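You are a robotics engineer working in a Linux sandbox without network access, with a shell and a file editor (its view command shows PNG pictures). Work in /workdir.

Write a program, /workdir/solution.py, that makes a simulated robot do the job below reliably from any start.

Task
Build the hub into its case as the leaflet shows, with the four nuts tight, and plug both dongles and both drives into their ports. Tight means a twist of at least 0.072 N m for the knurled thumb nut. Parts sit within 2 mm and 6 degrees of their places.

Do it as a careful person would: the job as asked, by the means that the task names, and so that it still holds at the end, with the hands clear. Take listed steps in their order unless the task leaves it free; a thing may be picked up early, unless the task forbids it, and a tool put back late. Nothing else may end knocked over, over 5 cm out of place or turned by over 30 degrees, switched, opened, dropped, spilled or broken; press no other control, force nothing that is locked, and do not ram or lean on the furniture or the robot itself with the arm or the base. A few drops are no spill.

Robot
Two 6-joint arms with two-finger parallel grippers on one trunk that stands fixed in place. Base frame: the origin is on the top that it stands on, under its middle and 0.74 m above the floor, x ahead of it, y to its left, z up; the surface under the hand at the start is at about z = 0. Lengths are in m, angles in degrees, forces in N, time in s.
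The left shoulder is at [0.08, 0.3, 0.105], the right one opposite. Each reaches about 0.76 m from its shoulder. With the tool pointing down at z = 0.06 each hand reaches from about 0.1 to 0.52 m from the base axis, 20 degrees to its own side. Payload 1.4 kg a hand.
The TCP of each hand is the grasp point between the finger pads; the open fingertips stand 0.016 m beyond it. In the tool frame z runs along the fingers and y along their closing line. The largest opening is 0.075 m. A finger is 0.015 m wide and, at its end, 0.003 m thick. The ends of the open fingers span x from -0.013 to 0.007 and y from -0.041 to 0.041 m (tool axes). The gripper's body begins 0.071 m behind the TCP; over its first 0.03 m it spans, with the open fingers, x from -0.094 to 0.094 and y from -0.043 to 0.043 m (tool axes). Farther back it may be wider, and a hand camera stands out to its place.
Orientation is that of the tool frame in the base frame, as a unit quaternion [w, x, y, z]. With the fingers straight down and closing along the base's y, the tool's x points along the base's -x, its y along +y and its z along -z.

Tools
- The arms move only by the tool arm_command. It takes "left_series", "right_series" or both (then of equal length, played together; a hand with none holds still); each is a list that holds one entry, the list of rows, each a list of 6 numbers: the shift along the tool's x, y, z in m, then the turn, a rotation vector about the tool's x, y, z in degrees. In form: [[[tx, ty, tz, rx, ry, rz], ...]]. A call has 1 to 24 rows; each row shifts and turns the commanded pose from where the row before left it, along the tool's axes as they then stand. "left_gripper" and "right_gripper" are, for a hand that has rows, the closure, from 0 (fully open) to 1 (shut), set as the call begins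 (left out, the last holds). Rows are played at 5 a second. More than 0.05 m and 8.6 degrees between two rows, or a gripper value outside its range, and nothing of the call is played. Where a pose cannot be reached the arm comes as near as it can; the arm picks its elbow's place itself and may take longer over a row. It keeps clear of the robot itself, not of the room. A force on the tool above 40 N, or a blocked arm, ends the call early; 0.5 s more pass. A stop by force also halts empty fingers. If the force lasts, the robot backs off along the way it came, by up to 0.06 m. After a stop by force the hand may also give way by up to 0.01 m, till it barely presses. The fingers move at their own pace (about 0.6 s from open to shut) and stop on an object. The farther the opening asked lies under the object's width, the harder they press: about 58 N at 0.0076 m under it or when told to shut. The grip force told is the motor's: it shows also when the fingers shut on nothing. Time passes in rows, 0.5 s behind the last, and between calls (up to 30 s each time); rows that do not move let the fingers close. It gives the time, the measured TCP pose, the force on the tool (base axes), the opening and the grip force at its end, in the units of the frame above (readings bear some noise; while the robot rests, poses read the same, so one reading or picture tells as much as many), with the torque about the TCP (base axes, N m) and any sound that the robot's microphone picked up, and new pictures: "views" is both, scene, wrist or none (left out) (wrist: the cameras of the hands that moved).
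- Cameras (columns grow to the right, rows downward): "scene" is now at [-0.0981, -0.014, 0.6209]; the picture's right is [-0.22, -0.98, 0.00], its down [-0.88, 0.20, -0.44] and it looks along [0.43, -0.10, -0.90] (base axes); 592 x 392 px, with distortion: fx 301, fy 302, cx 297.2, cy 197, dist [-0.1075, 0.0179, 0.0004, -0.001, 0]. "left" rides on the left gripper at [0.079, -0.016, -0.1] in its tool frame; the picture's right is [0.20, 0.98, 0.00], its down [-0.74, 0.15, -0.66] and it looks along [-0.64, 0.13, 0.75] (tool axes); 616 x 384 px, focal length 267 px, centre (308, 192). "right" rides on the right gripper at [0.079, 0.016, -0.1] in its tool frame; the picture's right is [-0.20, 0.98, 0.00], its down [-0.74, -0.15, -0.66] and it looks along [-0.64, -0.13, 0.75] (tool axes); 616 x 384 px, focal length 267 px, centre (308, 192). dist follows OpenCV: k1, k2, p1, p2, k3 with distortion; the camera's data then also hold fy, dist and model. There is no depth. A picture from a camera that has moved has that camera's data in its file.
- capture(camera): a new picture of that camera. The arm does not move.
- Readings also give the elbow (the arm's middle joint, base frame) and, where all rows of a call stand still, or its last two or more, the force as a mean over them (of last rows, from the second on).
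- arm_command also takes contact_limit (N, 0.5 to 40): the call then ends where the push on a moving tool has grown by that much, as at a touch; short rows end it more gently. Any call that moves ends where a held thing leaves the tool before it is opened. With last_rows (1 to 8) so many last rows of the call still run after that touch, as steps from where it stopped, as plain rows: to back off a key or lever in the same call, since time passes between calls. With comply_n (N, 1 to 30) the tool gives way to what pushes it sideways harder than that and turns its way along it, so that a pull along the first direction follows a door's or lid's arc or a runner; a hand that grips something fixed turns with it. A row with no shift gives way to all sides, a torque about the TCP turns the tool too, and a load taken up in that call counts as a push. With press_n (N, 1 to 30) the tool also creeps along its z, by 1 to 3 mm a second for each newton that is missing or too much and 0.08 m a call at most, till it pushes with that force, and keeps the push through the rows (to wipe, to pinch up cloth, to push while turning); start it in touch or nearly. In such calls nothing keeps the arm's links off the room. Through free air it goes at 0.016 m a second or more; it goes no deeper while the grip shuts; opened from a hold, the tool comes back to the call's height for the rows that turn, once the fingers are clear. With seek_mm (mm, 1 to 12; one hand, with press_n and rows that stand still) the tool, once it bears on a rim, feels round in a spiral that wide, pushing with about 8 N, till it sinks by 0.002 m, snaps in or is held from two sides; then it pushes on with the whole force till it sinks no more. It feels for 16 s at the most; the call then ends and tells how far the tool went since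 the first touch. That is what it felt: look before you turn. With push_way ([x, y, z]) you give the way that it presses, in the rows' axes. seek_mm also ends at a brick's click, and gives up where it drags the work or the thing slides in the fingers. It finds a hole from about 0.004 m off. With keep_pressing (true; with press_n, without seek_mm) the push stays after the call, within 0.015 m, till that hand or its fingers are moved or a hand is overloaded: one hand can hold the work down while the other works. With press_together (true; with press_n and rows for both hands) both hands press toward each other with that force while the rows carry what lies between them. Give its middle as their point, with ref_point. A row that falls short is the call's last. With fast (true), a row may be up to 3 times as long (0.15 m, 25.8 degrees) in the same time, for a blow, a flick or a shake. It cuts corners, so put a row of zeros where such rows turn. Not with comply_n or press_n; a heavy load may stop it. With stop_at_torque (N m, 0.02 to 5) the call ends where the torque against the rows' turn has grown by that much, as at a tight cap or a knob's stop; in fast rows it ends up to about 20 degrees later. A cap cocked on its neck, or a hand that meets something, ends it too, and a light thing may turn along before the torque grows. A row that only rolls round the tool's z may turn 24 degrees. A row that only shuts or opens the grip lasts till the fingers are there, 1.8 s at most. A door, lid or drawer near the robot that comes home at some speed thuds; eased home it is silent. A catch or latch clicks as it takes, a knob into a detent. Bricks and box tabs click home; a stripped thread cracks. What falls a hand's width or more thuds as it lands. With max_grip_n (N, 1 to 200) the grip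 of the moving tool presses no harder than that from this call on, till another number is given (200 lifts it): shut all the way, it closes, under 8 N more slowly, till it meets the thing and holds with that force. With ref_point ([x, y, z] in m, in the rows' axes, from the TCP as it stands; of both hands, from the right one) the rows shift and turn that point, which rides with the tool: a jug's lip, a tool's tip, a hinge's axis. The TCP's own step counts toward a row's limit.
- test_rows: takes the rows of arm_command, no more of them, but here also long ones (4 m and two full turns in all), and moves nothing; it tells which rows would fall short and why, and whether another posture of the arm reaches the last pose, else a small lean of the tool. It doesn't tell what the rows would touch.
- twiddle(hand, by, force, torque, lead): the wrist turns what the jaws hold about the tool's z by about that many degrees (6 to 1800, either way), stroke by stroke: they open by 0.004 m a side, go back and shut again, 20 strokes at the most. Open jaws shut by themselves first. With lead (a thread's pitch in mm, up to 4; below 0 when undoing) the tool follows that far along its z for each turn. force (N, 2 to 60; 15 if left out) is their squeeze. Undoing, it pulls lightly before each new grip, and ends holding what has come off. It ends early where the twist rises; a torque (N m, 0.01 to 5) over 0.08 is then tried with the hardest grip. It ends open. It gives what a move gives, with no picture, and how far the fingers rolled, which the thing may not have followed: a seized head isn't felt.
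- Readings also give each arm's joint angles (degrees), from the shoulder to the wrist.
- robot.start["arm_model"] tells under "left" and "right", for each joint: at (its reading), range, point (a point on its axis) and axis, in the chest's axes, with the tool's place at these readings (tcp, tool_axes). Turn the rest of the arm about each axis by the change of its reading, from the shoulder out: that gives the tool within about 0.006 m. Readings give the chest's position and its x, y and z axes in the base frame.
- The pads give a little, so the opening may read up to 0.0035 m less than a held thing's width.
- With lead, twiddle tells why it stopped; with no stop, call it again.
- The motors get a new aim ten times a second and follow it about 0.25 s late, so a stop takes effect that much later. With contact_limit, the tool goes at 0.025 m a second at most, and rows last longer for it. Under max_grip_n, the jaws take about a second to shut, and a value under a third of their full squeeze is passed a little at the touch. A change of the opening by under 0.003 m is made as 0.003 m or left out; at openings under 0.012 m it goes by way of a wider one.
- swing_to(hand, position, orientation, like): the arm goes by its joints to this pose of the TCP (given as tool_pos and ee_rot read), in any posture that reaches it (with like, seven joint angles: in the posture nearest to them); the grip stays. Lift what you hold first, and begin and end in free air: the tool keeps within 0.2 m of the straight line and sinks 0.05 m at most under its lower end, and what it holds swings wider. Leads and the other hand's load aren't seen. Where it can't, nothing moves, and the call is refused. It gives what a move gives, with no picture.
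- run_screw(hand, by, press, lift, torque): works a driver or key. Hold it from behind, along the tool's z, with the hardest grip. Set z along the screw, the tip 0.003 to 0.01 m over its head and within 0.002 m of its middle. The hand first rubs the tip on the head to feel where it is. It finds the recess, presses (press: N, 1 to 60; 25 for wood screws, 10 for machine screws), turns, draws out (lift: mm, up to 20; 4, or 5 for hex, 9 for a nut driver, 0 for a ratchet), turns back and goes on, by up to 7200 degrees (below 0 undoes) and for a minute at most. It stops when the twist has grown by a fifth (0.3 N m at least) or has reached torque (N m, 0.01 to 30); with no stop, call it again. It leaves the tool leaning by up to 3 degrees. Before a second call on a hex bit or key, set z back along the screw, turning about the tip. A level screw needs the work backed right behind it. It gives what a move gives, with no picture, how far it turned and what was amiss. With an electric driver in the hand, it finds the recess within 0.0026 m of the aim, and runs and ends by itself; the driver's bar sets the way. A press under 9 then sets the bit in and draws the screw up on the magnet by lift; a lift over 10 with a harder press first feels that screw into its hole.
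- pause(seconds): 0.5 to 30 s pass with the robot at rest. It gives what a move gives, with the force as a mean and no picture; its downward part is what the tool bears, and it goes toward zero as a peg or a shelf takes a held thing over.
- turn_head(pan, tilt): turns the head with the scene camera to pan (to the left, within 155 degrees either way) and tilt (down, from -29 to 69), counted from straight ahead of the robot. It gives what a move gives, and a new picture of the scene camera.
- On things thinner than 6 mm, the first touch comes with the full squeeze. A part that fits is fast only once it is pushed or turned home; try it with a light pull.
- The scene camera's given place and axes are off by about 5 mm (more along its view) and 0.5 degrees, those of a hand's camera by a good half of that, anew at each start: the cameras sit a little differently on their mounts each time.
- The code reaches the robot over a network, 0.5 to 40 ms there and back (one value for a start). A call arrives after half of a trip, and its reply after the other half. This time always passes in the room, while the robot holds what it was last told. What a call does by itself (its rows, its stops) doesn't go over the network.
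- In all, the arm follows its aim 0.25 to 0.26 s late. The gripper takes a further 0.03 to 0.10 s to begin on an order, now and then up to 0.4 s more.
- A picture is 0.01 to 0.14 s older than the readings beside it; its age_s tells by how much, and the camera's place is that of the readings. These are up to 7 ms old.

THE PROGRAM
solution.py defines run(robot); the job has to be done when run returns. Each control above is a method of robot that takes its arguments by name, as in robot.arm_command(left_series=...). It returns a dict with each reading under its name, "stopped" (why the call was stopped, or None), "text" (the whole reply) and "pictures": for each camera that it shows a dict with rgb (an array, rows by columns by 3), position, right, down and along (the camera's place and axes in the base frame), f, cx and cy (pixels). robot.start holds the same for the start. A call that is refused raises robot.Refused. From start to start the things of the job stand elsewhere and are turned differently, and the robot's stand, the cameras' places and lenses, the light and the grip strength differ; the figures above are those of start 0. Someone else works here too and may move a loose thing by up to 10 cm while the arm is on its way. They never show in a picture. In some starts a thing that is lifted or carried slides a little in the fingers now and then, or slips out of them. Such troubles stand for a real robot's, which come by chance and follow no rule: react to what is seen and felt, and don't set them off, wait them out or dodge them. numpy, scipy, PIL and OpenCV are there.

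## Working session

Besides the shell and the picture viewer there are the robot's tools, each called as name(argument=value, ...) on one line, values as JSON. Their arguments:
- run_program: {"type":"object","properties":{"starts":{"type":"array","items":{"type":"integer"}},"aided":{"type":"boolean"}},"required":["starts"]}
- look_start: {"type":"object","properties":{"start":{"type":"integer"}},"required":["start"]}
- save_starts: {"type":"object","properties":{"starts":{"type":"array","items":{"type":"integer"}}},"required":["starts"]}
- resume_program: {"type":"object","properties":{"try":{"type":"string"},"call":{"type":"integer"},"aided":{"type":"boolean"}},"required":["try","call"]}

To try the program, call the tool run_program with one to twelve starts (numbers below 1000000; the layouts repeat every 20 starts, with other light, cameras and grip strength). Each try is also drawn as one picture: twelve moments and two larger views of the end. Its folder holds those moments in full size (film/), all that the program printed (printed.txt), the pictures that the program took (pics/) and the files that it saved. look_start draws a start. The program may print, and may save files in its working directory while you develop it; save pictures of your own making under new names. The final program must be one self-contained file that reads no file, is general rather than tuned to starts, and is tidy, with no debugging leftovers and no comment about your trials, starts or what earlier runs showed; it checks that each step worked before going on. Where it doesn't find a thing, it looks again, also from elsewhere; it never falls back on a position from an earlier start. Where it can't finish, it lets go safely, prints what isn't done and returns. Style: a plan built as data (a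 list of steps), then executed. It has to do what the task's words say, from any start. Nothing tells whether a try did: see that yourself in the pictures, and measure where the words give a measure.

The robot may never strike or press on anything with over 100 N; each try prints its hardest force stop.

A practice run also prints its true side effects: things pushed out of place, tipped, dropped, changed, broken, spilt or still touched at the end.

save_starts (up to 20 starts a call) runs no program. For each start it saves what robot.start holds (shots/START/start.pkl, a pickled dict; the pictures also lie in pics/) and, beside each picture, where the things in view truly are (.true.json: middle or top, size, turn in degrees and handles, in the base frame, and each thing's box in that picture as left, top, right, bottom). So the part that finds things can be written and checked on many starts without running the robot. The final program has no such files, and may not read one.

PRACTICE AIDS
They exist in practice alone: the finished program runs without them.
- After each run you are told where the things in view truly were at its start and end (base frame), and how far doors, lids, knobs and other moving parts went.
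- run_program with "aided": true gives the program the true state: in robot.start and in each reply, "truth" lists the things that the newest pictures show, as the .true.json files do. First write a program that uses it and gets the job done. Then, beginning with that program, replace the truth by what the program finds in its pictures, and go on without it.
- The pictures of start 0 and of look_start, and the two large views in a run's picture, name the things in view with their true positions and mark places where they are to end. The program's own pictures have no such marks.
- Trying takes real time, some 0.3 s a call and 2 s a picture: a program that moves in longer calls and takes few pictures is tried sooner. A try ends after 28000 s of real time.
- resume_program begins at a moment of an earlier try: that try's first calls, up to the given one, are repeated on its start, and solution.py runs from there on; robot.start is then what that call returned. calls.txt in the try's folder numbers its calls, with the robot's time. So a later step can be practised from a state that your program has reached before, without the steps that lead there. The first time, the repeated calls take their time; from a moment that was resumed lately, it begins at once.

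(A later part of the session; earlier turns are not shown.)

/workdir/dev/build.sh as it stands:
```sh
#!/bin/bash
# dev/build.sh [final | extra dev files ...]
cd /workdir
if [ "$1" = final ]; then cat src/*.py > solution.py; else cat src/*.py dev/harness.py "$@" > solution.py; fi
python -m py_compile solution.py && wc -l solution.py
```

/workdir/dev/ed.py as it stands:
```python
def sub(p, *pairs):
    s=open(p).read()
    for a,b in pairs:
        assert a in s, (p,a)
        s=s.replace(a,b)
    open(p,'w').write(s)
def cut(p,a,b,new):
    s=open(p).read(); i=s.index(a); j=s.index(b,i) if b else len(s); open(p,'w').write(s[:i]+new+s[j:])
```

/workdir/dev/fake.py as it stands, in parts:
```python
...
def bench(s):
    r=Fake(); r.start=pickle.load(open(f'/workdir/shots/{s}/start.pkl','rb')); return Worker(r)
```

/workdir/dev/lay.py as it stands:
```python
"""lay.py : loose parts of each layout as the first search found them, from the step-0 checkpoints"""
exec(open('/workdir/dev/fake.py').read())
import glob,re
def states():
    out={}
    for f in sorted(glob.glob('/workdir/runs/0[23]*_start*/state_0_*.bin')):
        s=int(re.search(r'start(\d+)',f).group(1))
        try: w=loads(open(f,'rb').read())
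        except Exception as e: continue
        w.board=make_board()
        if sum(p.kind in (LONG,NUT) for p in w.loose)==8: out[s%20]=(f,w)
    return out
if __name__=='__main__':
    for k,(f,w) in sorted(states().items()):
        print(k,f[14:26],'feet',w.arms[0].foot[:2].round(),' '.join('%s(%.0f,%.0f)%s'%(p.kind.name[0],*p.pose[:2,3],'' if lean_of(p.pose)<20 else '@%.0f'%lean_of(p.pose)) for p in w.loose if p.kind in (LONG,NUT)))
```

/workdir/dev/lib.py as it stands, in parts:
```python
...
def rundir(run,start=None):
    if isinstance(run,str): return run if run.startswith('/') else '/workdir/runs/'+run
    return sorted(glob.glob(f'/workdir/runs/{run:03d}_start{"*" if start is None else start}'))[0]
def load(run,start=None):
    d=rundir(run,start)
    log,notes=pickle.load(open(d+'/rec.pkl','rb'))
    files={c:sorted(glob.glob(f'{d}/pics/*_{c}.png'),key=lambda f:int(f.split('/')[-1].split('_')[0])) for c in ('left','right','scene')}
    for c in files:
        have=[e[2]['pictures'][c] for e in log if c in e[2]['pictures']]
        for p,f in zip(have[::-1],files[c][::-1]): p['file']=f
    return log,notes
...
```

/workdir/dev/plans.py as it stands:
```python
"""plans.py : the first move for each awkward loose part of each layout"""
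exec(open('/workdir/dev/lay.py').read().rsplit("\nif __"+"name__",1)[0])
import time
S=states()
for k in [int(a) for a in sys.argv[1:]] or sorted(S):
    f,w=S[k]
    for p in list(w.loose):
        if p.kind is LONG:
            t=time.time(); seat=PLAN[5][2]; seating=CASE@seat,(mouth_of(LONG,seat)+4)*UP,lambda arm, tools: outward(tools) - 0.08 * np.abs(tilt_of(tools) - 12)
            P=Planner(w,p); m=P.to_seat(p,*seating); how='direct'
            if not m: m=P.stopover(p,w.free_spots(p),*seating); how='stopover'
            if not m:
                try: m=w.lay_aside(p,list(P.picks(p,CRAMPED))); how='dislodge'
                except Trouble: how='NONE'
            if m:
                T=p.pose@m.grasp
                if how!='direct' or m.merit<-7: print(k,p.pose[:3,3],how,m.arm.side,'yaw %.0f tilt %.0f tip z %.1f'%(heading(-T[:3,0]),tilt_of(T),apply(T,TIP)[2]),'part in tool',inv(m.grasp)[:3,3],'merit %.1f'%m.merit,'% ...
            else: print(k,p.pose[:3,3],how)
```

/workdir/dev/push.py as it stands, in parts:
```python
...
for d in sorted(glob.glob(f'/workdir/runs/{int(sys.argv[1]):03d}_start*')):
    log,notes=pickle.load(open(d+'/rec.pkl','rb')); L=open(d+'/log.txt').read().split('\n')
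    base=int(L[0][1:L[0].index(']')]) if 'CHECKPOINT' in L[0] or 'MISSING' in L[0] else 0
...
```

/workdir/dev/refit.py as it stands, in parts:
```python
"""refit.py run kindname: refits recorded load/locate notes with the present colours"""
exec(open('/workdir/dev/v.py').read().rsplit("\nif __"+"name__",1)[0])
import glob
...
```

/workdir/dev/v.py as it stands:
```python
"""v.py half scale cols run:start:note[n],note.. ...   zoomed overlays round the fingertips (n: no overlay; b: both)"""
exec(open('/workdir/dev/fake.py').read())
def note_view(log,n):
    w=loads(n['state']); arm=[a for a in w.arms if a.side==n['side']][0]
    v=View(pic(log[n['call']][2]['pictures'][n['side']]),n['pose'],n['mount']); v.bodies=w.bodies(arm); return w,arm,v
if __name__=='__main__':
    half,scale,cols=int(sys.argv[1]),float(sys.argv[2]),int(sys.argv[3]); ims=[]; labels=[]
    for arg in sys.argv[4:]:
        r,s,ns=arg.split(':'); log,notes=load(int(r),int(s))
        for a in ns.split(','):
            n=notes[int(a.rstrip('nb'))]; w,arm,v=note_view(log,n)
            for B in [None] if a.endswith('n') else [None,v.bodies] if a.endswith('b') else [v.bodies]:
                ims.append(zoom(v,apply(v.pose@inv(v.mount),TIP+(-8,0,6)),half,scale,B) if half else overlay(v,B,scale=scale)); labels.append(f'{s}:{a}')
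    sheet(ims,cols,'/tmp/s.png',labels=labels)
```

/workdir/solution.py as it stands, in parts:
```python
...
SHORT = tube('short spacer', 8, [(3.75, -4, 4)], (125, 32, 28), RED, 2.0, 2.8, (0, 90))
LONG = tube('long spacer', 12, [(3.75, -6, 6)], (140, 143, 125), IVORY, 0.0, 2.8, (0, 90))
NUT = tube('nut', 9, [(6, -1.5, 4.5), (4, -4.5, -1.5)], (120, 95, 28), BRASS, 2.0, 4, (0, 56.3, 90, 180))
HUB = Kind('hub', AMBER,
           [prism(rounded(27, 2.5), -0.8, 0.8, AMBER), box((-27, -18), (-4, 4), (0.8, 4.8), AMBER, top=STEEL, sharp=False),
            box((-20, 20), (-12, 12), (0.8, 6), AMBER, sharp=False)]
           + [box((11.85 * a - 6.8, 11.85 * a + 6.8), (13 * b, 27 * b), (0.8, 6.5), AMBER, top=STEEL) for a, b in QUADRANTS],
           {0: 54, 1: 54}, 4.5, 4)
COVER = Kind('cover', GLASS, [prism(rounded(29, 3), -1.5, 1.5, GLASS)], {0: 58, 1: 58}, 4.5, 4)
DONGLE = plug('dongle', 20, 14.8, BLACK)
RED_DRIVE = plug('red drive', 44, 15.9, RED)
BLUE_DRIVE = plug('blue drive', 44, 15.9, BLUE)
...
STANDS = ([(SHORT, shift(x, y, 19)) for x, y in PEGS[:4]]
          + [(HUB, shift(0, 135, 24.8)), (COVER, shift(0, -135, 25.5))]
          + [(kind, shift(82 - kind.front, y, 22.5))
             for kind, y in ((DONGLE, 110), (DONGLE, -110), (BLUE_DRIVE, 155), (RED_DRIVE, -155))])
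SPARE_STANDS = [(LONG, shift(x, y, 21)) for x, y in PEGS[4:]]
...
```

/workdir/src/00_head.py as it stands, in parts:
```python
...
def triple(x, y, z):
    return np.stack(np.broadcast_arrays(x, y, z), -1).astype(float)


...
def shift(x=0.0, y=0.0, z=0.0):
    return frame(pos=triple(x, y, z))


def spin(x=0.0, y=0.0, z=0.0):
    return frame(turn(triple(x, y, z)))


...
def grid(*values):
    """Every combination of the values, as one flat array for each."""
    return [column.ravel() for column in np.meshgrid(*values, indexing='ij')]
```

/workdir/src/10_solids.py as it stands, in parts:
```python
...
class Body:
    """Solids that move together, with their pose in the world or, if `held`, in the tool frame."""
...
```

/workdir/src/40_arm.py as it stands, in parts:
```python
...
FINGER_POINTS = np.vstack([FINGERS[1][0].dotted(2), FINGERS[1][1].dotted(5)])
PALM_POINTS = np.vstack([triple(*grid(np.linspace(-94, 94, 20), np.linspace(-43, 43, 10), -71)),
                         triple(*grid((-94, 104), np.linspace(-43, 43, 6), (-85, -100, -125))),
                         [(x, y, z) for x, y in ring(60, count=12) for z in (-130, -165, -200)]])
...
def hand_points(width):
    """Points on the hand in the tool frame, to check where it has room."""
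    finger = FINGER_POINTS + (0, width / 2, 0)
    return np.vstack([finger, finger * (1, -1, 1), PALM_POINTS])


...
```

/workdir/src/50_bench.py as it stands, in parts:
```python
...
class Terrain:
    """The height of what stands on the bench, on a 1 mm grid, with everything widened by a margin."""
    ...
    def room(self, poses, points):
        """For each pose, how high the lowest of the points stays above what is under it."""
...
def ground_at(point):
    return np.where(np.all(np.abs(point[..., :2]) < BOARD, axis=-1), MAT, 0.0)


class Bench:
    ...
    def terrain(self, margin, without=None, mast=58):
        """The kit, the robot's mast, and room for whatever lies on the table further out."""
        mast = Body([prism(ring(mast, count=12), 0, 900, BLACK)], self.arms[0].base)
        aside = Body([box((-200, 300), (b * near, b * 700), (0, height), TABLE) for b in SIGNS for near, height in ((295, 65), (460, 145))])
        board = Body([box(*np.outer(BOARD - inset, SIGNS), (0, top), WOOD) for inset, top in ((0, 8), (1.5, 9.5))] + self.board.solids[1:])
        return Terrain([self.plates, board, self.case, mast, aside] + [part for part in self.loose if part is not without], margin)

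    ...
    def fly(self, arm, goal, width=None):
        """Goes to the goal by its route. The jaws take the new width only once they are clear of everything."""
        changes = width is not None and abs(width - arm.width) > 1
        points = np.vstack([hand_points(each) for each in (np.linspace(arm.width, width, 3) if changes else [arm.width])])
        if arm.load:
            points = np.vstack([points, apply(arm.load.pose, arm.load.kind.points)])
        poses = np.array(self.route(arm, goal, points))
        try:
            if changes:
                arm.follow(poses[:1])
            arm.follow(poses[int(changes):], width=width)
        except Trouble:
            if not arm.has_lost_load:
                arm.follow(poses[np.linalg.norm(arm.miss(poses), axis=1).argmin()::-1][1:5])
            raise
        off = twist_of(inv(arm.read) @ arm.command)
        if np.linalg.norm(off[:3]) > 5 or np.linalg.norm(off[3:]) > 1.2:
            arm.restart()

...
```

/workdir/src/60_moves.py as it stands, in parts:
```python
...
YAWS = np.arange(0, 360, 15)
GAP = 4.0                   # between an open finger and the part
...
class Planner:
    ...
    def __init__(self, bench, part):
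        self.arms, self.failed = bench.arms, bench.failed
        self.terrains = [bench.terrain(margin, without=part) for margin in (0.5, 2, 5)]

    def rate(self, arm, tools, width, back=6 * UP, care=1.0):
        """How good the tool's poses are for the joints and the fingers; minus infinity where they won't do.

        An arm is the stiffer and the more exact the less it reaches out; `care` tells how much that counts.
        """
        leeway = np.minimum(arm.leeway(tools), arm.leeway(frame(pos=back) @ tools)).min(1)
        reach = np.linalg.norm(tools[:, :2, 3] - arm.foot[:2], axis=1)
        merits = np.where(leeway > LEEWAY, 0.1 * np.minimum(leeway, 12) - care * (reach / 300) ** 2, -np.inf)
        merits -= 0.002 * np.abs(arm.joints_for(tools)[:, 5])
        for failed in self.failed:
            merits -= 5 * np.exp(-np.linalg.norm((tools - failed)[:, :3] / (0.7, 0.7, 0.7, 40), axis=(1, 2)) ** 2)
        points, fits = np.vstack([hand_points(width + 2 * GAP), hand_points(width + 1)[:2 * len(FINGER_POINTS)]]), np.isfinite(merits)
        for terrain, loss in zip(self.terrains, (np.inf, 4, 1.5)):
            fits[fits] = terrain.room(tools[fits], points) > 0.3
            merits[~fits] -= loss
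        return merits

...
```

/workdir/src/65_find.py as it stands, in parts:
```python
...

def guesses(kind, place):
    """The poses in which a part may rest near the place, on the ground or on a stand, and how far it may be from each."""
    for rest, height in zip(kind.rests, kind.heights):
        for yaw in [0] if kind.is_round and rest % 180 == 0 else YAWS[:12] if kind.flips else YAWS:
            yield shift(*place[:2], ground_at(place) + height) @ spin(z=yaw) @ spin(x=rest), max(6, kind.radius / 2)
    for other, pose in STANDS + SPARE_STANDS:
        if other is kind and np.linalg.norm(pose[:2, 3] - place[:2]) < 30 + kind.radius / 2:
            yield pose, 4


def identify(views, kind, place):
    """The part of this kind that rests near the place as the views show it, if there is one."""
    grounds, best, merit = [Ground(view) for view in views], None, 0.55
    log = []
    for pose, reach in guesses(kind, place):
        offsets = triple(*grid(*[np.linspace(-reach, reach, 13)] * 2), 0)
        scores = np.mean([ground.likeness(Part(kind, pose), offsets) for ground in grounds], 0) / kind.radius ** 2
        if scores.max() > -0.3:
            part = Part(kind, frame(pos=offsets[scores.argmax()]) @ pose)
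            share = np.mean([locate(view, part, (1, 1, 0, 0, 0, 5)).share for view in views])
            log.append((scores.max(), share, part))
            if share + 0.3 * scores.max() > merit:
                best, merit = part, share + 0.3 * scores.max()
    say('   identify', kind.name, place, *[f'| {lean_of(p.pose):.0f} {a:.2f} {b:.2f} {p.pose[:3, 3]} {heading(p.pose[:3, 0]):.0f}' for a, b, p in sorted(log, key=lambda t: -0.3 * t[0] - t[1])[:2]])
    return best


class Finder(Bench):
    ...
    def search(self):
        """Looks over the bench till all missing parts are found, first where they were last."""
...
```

```bash
cd /workdir && cat > /tmp/e.py <<'EOF'
exec(open('/workdir/dev/ed.py').read())
sub('src/65_find.py',
('''def guesses(kind, place):
    """The poses in which a part may rest near the place, on the ground or on a stand, and how far it may be from each."""
    for rest, height in zip(kind.rests, kind.heights):
        for yaw in [0] if kind.is_round and rest % 180 == 0 else YAWS[:12] if kind.flips else YAWS:
            yield shift(*place[:2], ground_at(place) + height) @ spin(z=yaw) @ spin(x=rest), max(6, kind.radius / 2)
    for other, pose in STANDS + SPARE_STANDS:
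        if other is kind and np.linalg.norm(pose[:2, 3] - place[:2]) < 30 + kind.radius / 2:
            yield pose, 4
''','''def square(reach):
    return triple(*grid(*[np.linspace(-reach, reach, 13)] * 2), 0)


def guesses(kind, place):
    """The poses in which a part may rest near the place, on the table, the mat or a stand, each with the offsets that it may have."""
    at_edge = np.ptp(ground_at(place + square(12))) > 0
    spots = place + square(max(12 if at_edge else 6, kind.radius / 2))
    for ground in np.unique(ground_at(spots)):
        some = spots[ground_at(spots) == ground]
        middle = some[np.linalg.norm(some - some.mean(0), axis=1).argmin()]
        for rest, height in zip(kind.rests, kind.heights):
            for yaw in [0] if kind.is_round and rest % 180 == 0 else YAWS[:12] if kind.flips else YAWS:
                yield shift(*middle[:2], ground + height) @ spin(z=yaw) @ spin(x=rest), some - middle
    for other, pose in STANDS + SPARE_STANDS:
        if other is kind and np.linalg.norm(pose[:2, 3] - place[:2]) < 30 + kind.radius / 2:
            yield pose, square(4)
'''),
('''    for pose, reach in guesses(kind, place):
        offsets = triple(*grid(*[np.linspace(-reach, reach, 13)] * 2), 0)
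''','''    for pose, offsets in guesses(kind, place):
'''))
sub('src/50_bench.py',
('''        points = np.vstack([hand_points(each) for each in (np.linspace(arm.width, width, 3) if changes else [arm.width])])
''','''        widths = np.linspace(arm.width, width, 3) if changes else [arm.width]
        points = np.vstack([hand_points(each) for each in widths] + [PALM_POINTS * (1.1, 1.2, 0.88)])
'''))
sub('src/60_moves.py',
('''        self.terrains = [bench.terrain(margin, without=part) for margin in (0.5, 2, 5)]
''','''        self.terrains = [bench.terrain(margin, without=part) for margin in (0.5, 2, 5)]
        self.guard = Terrain([Body(bench.case.solids, shift(z=8) @ bench.case.pose)], 10)    # kept free of the gripper's body
'''),
('''        points, fits = np.vstack([hand_points(width + 2 * GAP), hand_points(width + 1)[:2 * len(FINGER_POINTS)]]), np.isfinite(merits)
''','''        points, fits = np.vstack([hand_points(width + 2 * GAP), hand_points(width + 1)[:2 * len(FINGER_POINTS)]]), np.isfinite(merits)
        fits[fits] = self.guard.room(tools[fits], PALM_POINTS) > 0
'''))
EOF
python /tmp/e.py
cat > dev/ident.py <<'EOF'
"""ident.py run:start ... [edge]: replays the identify calls (only those near the edge, if told)"""
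exec(open('/workdir/dev/v.py').read().rsplit("\nif __"+"name__",1)[0])
import re,time
OUT=[]
def say(*a): OUT.append(re.sub(r' +',' ',' '.join(str(x) for x in a[3:]))[:150])
KINDS={k.name:k for k in (SHORT,LONG,NUT,HUB,COVER,DONGLE,RED_DRIVE,BLUE_DRIVE)}
edge='edge' in sys.argv
for arg in [a for a in sys.argv[1:] if ':' in a]:
    r,s=map(int,arg.split(':')); log,notes=load(r,s); L=open(rundir(r,s)+'/log.txt').read().split('\n')
    for i,l in enumerate(L):
        m=re.match(r'\[(\d+)\] +identify ([a-z ]+) \[([^\]]+)\](.*)',l)
        if not m: continue
        place=np.array(m.group(3).split(),float); kind=KINDS[m.group(2)]
        if edge and not np.ptp(ground_at(place+square(12))): continue
        ns=[int(re.search(r'note (\d+)',x).group(1)) for x in L[:i] if ' look ' in x][-3:]
        views=[note_view(log,notes[n])[2] for n in ns]
        t=time.time(); q=identify(views,kind,place)
        print(arg,m.group(1),kind.name,place.round(),'\n   old',re.sub(r' +',' ',m.group(4))[:90],'\n   new',OUT[-1][:90],'->',q and q.pose[:3,3].round(1),'%.0fs'%(time.time()-t))
EOF
export OMP_NUM_THREADS=1; (python dev/ident.py 34:34 34:37 34:20 34:22 edge > /tmp/a.txt 2>&1 &  python dev/ident.py 34:30 34:31 33:36 32:30 edge > /tmp/b.txt 2>&1; wait); cat /tmp/a.txt /tmp/b.txt | cut -c1-200
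```

```text
34:34 103 long spacer [-155. -179.    6.] 
   old  | 0 -0.26 0.68 [-144.12 -174.25 6.05] 0 
   new | 0 0.53 0.90 [-144.58 -177.97 16.25] 0 | 90 0.24 0.40 [-144.79 -178.77 13.95] 171 -> [-144.6 -178.    16.2] 4s
34:37 156 nut [153. -45.   5.] 
   old  | 90 -0.12 0.33 [155.26 -45.31 6. ] 4 | 90 0.04 0.27 [154.1 -47.12 6. ] 102 
   new | 0 0.51 0.84 [147.15 -48.12 14.75] 0 | 180 0.34 0.50 [149.19 -47.74 14.75] 0 -> [147.1 -48.1  14.8] 24s
34:37 401 nut [155. -50.   5.] 
   old  | 0 -0.05 0.35 [150.68 -40.89 4.55] 0 | 90 -0.07 0.34 [150.11 -41.42 6. ] 151 
   new | 0 0.54 0.78 [146.89 -48.63 14.75] 0 | 180 0.41 0.54 [147.66 -46.56 14.75] 0 -> [146.9 -48.6  14.8] 21s
34:37 432 nut [153. -61.   5.] 
   old  
   new | 0 0.46 0.81 [146.96 -47.88 14.75] 0 | 180 0.40 0.51 [145.99 -48.22 14.75] 0 -> [147.  -47.9  14.8] 12s
34:37 438 nut [145. -51.  15.] 
   old  | 0 0.58 0.85 [146.9 -48.33 14.75] 0 | 180 0.42 0.53 [148.76 -47. 14.75] 0 
   new | 0 0.50 0.84 [146.9 -48.33 14.75] 0 | 180 0.36 0.53 [148.76 -46.99 14.75] 0 -> [146.9 -48.3  14.8] 20s
34:20 66 long spacer [-139. -157.   16.] 
   old  | 0 0.84 0.92 [-136.16 -153.02 16.25] 0 | 90 0.03 0.31 [-135.8 -152.29 13.95] 11 
   new | 0 0.74 0.92 [-136.16 -153.02 16.25] 0 | 90 0.05 0.31 [-135.79 -152.31 13.95] 11 -> [-136.2 -153.    16.2] 3s
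34:20 72 long spacer [-158.   77.    6.] 
   old  | 90 0.57 0.69 [-155.59 78.29 3.75] -1 | 90 0.45 0.69 [-155.59 78.29 3.75] -1 
   new | 90 0.41 0.69 [-155.59 78.29 3.75] -1 | 90 0.31 0.69 [-155.59 78.29 3.75] -1 -> [-155.6   78.3    3.8] 3s
34:22 55 long spacer [-159. -167.    6.] 
   old  | 0 0.42 0.93 [-154.54 -162.82 6.05] 0 | 90 -0.05 0.53 [-154.64 -162.64 3.75] 1 
   new | 0 0.31 0.93 [-154.54 -162.82 6.05] 0 | 90 -0.09 0.50 [-154.74 -162.62 3.75] 1 -> [-154.5 -162.8    6. ] 2s
34:22 61 long spacer [-146.  -96.   16.] 
   old  | 0 0.85 0.93 [-140.62 -93.31 16.25] 0 | 90 0.09 0.45 [-140.19 -91.05 13.95] -10 
   new | 0 0.57 0.93 [-140.62 -93.31 16.25] 0 | 90 -0.04 0.45 [-140.18 -91.03 13.95] -10 -> [-140.6  -93.3   16.2] 5s
34:22 85 nut [128. 223.   5.] 
   old  
   new | 0 0.76 0.83 [117.92 215.63 14.75] 0 | 56 0.60 0.56 [117.57 214.68 16.02] 0 -> [117.9 215.6  14.8] 18s
34:22 95 nut [121. 214.  15.] 
   old  | 0 0.72 0.83 [118.26 214.89 14.75] 0 | 180 0.44 0.58 [117.59 212.86 14.75] 0 
   new | 0 0.73 0.83 [118.26 214.9 14.75] 0 | 90 0.65 0.49 [118.51 215.77 16.2 ] -20 -> [118.3 214.9  14.8] 14s
34:22 124 nut [ 145. -110.   15.] 
   old  | 0 0.86 0.85 [ 141.95 -109.3 14.75] 0 | 180 0.74 0.53 [ 141.52 -107.74 14.75] 0 
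   new | 0 0.78 0.84 [ 141.95 -109.3 14.75] 0 | 180 0.67 0.53 [ 141.5 -107.72 14.75] 0 -> [ 142.  -109.3   14.8] 13s
34:30 93 long spacer [-158.  177.    6.] 
   old  | 90 -0.08 0.75 [-156.95 176.61 3.75] 151 | 90 -0.11 0.74 [-156.95 176.61 3.75] 151 
   new | 90 -0.10 0.75 [-156.95 176.61 3.75] 151 | 90 -0.10 0.74 [-156.94 176.61 3.75] 151 -> [-157.   176.6    3.8] 3s
34:30 387 long spacer [-158.  178.    6.] 
   old  | 90 0.24 0.82 [-156.91 177.17 3.75] 152 | 90 0.11 0.79 [-156.91 177.16 3.75] 152 
   new | 90 0.09 0.81 [-156.91 177.17 3.75] 152 | 90 0.04 0.80 [-156.91 177.16 3.75] 152 -> [-156.9  177.2    3.8] 3s
34:30 412 long spacer [-158.  179.    6.] 
   old  | 90 0.43 0.72 [-156.14 178.15 3.75] 152 | 90 0.33 0.72 [-156.13 178.14 3.75] 152 
   new | 90 0.35 0.72 [-156.14 178.14 3.75] 152 | 90 0.25 0.72 [-156.15 178.15 3.75] 152 -> [-156.1  178.1    3.8] 4s
34:30 443 long spacer [-157.  179.    6.] 
   old  | 90 0.46 0.72 [-155.57 177.22 3.75] 142 | 90 0.44 0.69 [-155.6 177.25 3.75] 142 
   new | 90 0.38 0.74 [-155.58 177.22 3.75] 142 | 90 0.38 0.71 [-155.57 177.22 3.75] 142 -> [-155.6  177.2    3.8] 4s
34:30 461 long spacer [-157.  179.    6.] 
   old  | 90 0.14 0.80 [-153.98 178.58 3.75] 145 | 90 0.07 0.82 [-153.98 178.58 3.75] 145 
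   new | 90 0.07 0.80 [-153.98 178.58 3.75] 145 | 90 -0.00 0.80 [-153.98 178.58 3.75] 145 -> [-154.   178.6    3.8] 4s
34:30 480 long spacer [-159.  179.    6.] 
   old  | 90 0.51 0.83 [-155.4 180.34 3.75] 150 | 90 0.54 0.81 [-155.4 180.35 3.75] 150 
   new | 90 0.42 0.81 [-155.4 180.35 3.75] 150 | 90 0.39 0.81 [-155.39 180.34 3.75] 150 -> [-155.4  180.3    3.8] 4s
34:31 48 long spacer [-157.  149.    6.] 
   old  | 90 0.30 0.86 [-156.44 148.36 3.75] 91 | 90 0.31 0.84 [-156.44 148.36 3.75] 91 
   new | 90 0.23 0.86 [-156.44 148.36 3.75] 91 | 90 0.29 0.84 [-156.44 148.37 3.75] 91 -> [-156.4  148.4    3.8] 4s
34:31 55 long spacer [-155. -127.    6.] 
   old  | 0 0.25 0.92 [-154.21 -123.76 6.05] 0 | 90 -0.15 0.46 [-154.15 -125.2 3.75] 72 
   new | 0 0.09 0.93 [-154.21 -123.76 6.05] 0 -> [-154.2 -123.8    6. ] 2s
34:31 61 long spacer [-145.  -21.   16.] 
   old  | 0 0.61 0.84 [-145.54 -20.76 16.25] 0 | 90 0.38 0.40 [-145.98 -21.09 13.95] 116 
   new | 0 0.41 0.84 [-145.54 -20.76 16.25] 0 | 0 0.14 0.65 [-155.03 -23.13 6.05] 0 -> [-145.5  -20.8   16.2] 4s
34:31 68 long spacer [-144.  113.   16.] 
   old  
   new  -> None 2s
Traceback (most recent call last):
  File "/workdir/dev/ident.py", line 9, in <module>
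    r,s=map(int,arg.split(':')); log,notes=load(r,s); L=open(rundir(r,s)+'/log.txt').read().split('\n')
                                           ~~~~^^^^^
  File "<string>", line 23, in load
  File "<string>", line 21, in rundir
IndexError: list index out of range
```

```bash
cd /workdir && cat > /tmp/e.py <<'EOF'
exec(open('/workdir/dev/ed.py').read())
sub('src/65_find.py',
('''def square(reach):
    return triple(*grid(*[np.linspace(-reach, reach, 13)] * 2), 0)
''','''def square(reach, count=13):
    return triple(*grid(*[np.linspace(-reach, reach, count)] * 2), 0)
'''),
('''    spots = place + square(max(12 if at_edge else 6, kind.radius / 2))
''','''    spots = place + (square(12, 25) if at_edge and kind.is_round else square(max(6, kind.radius / 2)))
'''))
EOF
python /tmp/e.py
cat > /tmp/ls.py <<'EOF'
import glob,re,collections,numpy as np
D=collections.defaultdict(list)
for f in sorted(glob.glob('/workdir/runs/03[0-4]_start*/log.txt')):
    kind=None;k=0
    for l in open(f):
        m=re.search(r'pick ([a-z ]+) (left|right) .* lean ([\d.]+)',l)
        if m: kind=m.group(1)+(' lying' if float(m.group(3))>20 else ''); k=0; continue
        m=re.search(r'^\[(\d+)\] +load note (\d+) share ([\d.]+) n (\d+)',l)
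        if m and kind and k<2:
            D[kind,k].append((float(m.group(3)),int(m.group(4)),f[14:25]+':'+m.group(2))); k+=1
for key in sorted(D):
    v=sorted(D[key]); print(key,len(v),'med',v[len(v)//2][:2],'low',[(a,b,c[1:3]+c[9:]) for a,b,c in v[:4]])
EOF
python /tmp/ls.py
```

```text
('blue drive', 0) 16 med (0.83, 90) low [(0.26, 20, '3227:252'), (0.45, 52, '3430:308'), (0.51, 54, '3434:296'), (0.72, 78, '3423:273')]
('blue drive', 1) 16 med (0.68, 96) low [(0.53, 78, '3233:292'), (0.54, 67, '3434:298'), (0.58, 88, '3236:375'), (0.59, 61, '3430:310')]
('cover', 0) 21 med (0.85, 211) low [(0.53, 214, '3423:135'), (0.58, 215, '3036:193'), (0.7, 203, '3434:188'), (0.7, 216, '3023:130')]
('cover', 1) 21 med (0.66, 202) low [(0.46, 212, '3036:195'), (0.52, 207, '3423:137'), (0.6, 204, '3233:165'), (0.62, 201, '3434:190')]
('dongle', 0) 49 med (0.81, 50) low [(0.49, 48, '3233:252'), (0.55, 53, '3223:234'), (0.58, 50, '3434:270'), (0.58, 52, '3434:278')]
('dongle', 1) 48 med (0.73, 64) low [(0.55, 44, '3239:222'), (0.58, 40, '3437:257'), (0.58, 42, '3420:238'), (0.59, 41, '3033:287')]
('hub', 0) 25 med (0.51, 416) low [(0.27, 408, '3023:75'), (0.37, 407, '3036:108'), (0.39, 320, '3026:92'), (0.39, 402, '3223:70')]
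('hub', 1) 25 med (0.5, 396) low [(0.26, 382, '3023:77'), (0.33, 381, '3223:72'), (0.36, 333, '3026:94'), (0.36, 392, '3036:110')]
('long spacer', 0) 97 med (0.44, 13) low [(0.0, 15, '3434:110'), (0.12, 21, '3033:142'), (0.14, 11, '3420:115'), (0.14, 18, '3033:134')]
('long spacer', 1) 97 med (0.56, 22) low [(0.14, 18, '3233:86'), (0.17, 15, '3033:171'), (0.19, 18, '3036:182'), (0.26, 16, '3434:112')]
('long spacer lying', 0) 12 med (0.5, 3) low [(0.0, 0, '3431:112'), (0.22, 6, '3430:170'), (0.27, 27, '3430:180'), (0.4, 7, '3236:179')]
('long spacer lying', 1) 12 med (0.69, 26) low [(0.0, 6, '3420:136'), (0.09, 8, '3036:176'), (0.09, 8, '3236:181'), (0.57, 32, '3036:170')]
('nut', 0) 86 med (0.65, 46) low [(0.0, 0, '3027:205'), (0.0, 0, '3227:184'), (0.0, 0, '3227:202'), (0.0, 0, '3420:218')]
('nut', 1) 86 med (0.58, 45) low [(0.28, 44, '3430:222'), (0.31, 45, '3429:192'), (0.37, 40, '3027:163'), (0.37, 43, '3429:288')]
('nut lying', 0) 21 med (0.48, 47) low [(0.14, 26, '3029:223'), (0.25, 60, '3023:201'), (0.29, 62, '3039:179'), (0.3, 27, '3023:217')]
('nut lying', 1) 20 med (0.62, 68) low [(0.34, 26, '3029:225'), (0.38, 18, '3429:241'), (0.43, 65, '3029:213'), (0.45, 41, '3033:262')]
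('red drive', 0) 22 med (0.9, 91) low [(0.33, 49, '3434:288'), (0.68, 85, '3420:252'), (0.73, 83, '3239:238'), (0.79, 82, '3437:277')]
('red drive', 1) 22 med (0.84, 84) low [(0.62, 55, '3434:290'), (0.69, 78, '3239:240'), (0.7, 96, '3027:365'), (0.75, 72, '3420:254')]
('short spacer', 0) 131 med (0.5, 23) low [(0.21, 21, '3227:57'), (0.21, 26, '3031:45'), (0.23, 27, '3426:84'), (0.26, 28, '3431:41')]
('short spacer', 1) 114 med (0.48, 24) low [(0.03, 26, '3036:102'), (0.11, 24, '3426:58'), (0.14, 26, '3426:78'), (0.25, 25, '3033:110')]
```

```bash
cd /workdir && export OMP_NUM_THREADS=1; (python dev/plans.py 0 2 4 6 10 11 > /tmp/a.txt 2>&1 & python dev/plans.py 13 14 16 17 9 3 > /tmp/b.txt 2>&1; wait); cat /tmp/a.txt /tmp/b.txt | sed 's/  */ /g' | cut -c1-160; dev/build.sh
```

```text
0 [-155.59 78.29 3.75] stopover left yaw 179 tilt -5 tip z 1.1 part in tool [ 3.23 -0. 12.86] merit -27.9 3.6s
2 [-154.54 -162.82 6.05] direct right yaw -0 tilt -10 tip z 6.6 part in tool [-3.97 -0. 15.03] merit -12.2 0.1s
10 [-156.95 176.61 3.75] dislodge left yaw 3 tilt 20 tip z 2.7 part in tool [-2.05 0. 14.86] merit -27.7 1.9s
11 [-156.44 148.36 3.75] stopover left yaw -179 tilt 10 tip z 1.8 part in tool [ 4.02 0. 12.46] merit -28.0 3.4s
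11 [-154.21 -123.76 6.05] dislodge right yaw -0 tilt -10 tip z 8.2 part in tool [-3.97 -0. 16.66] merit -9.3 1.5s
13 [-205.85 -152.88 6.05] direct right yaw -30 tilt -20 tip z 7.3 part in tool [-1.03 0. 16.11] merit -8.6 0.1s
14 [-144.12 -174.25 6.05] NONE
16 [-155.78 -32.48 3.75] stopover right yaw 180 tilt -5 tip z 1.1 part in tool [ 3.23 0. 12.86] merit -28.3 4.0s
Traceback (most recent call last):
 File "/workdir/dev/plans.py", line 6, in <module>
 f,w=S[k]
 ~^^^
KeyError: 17
1835 solution.py
```

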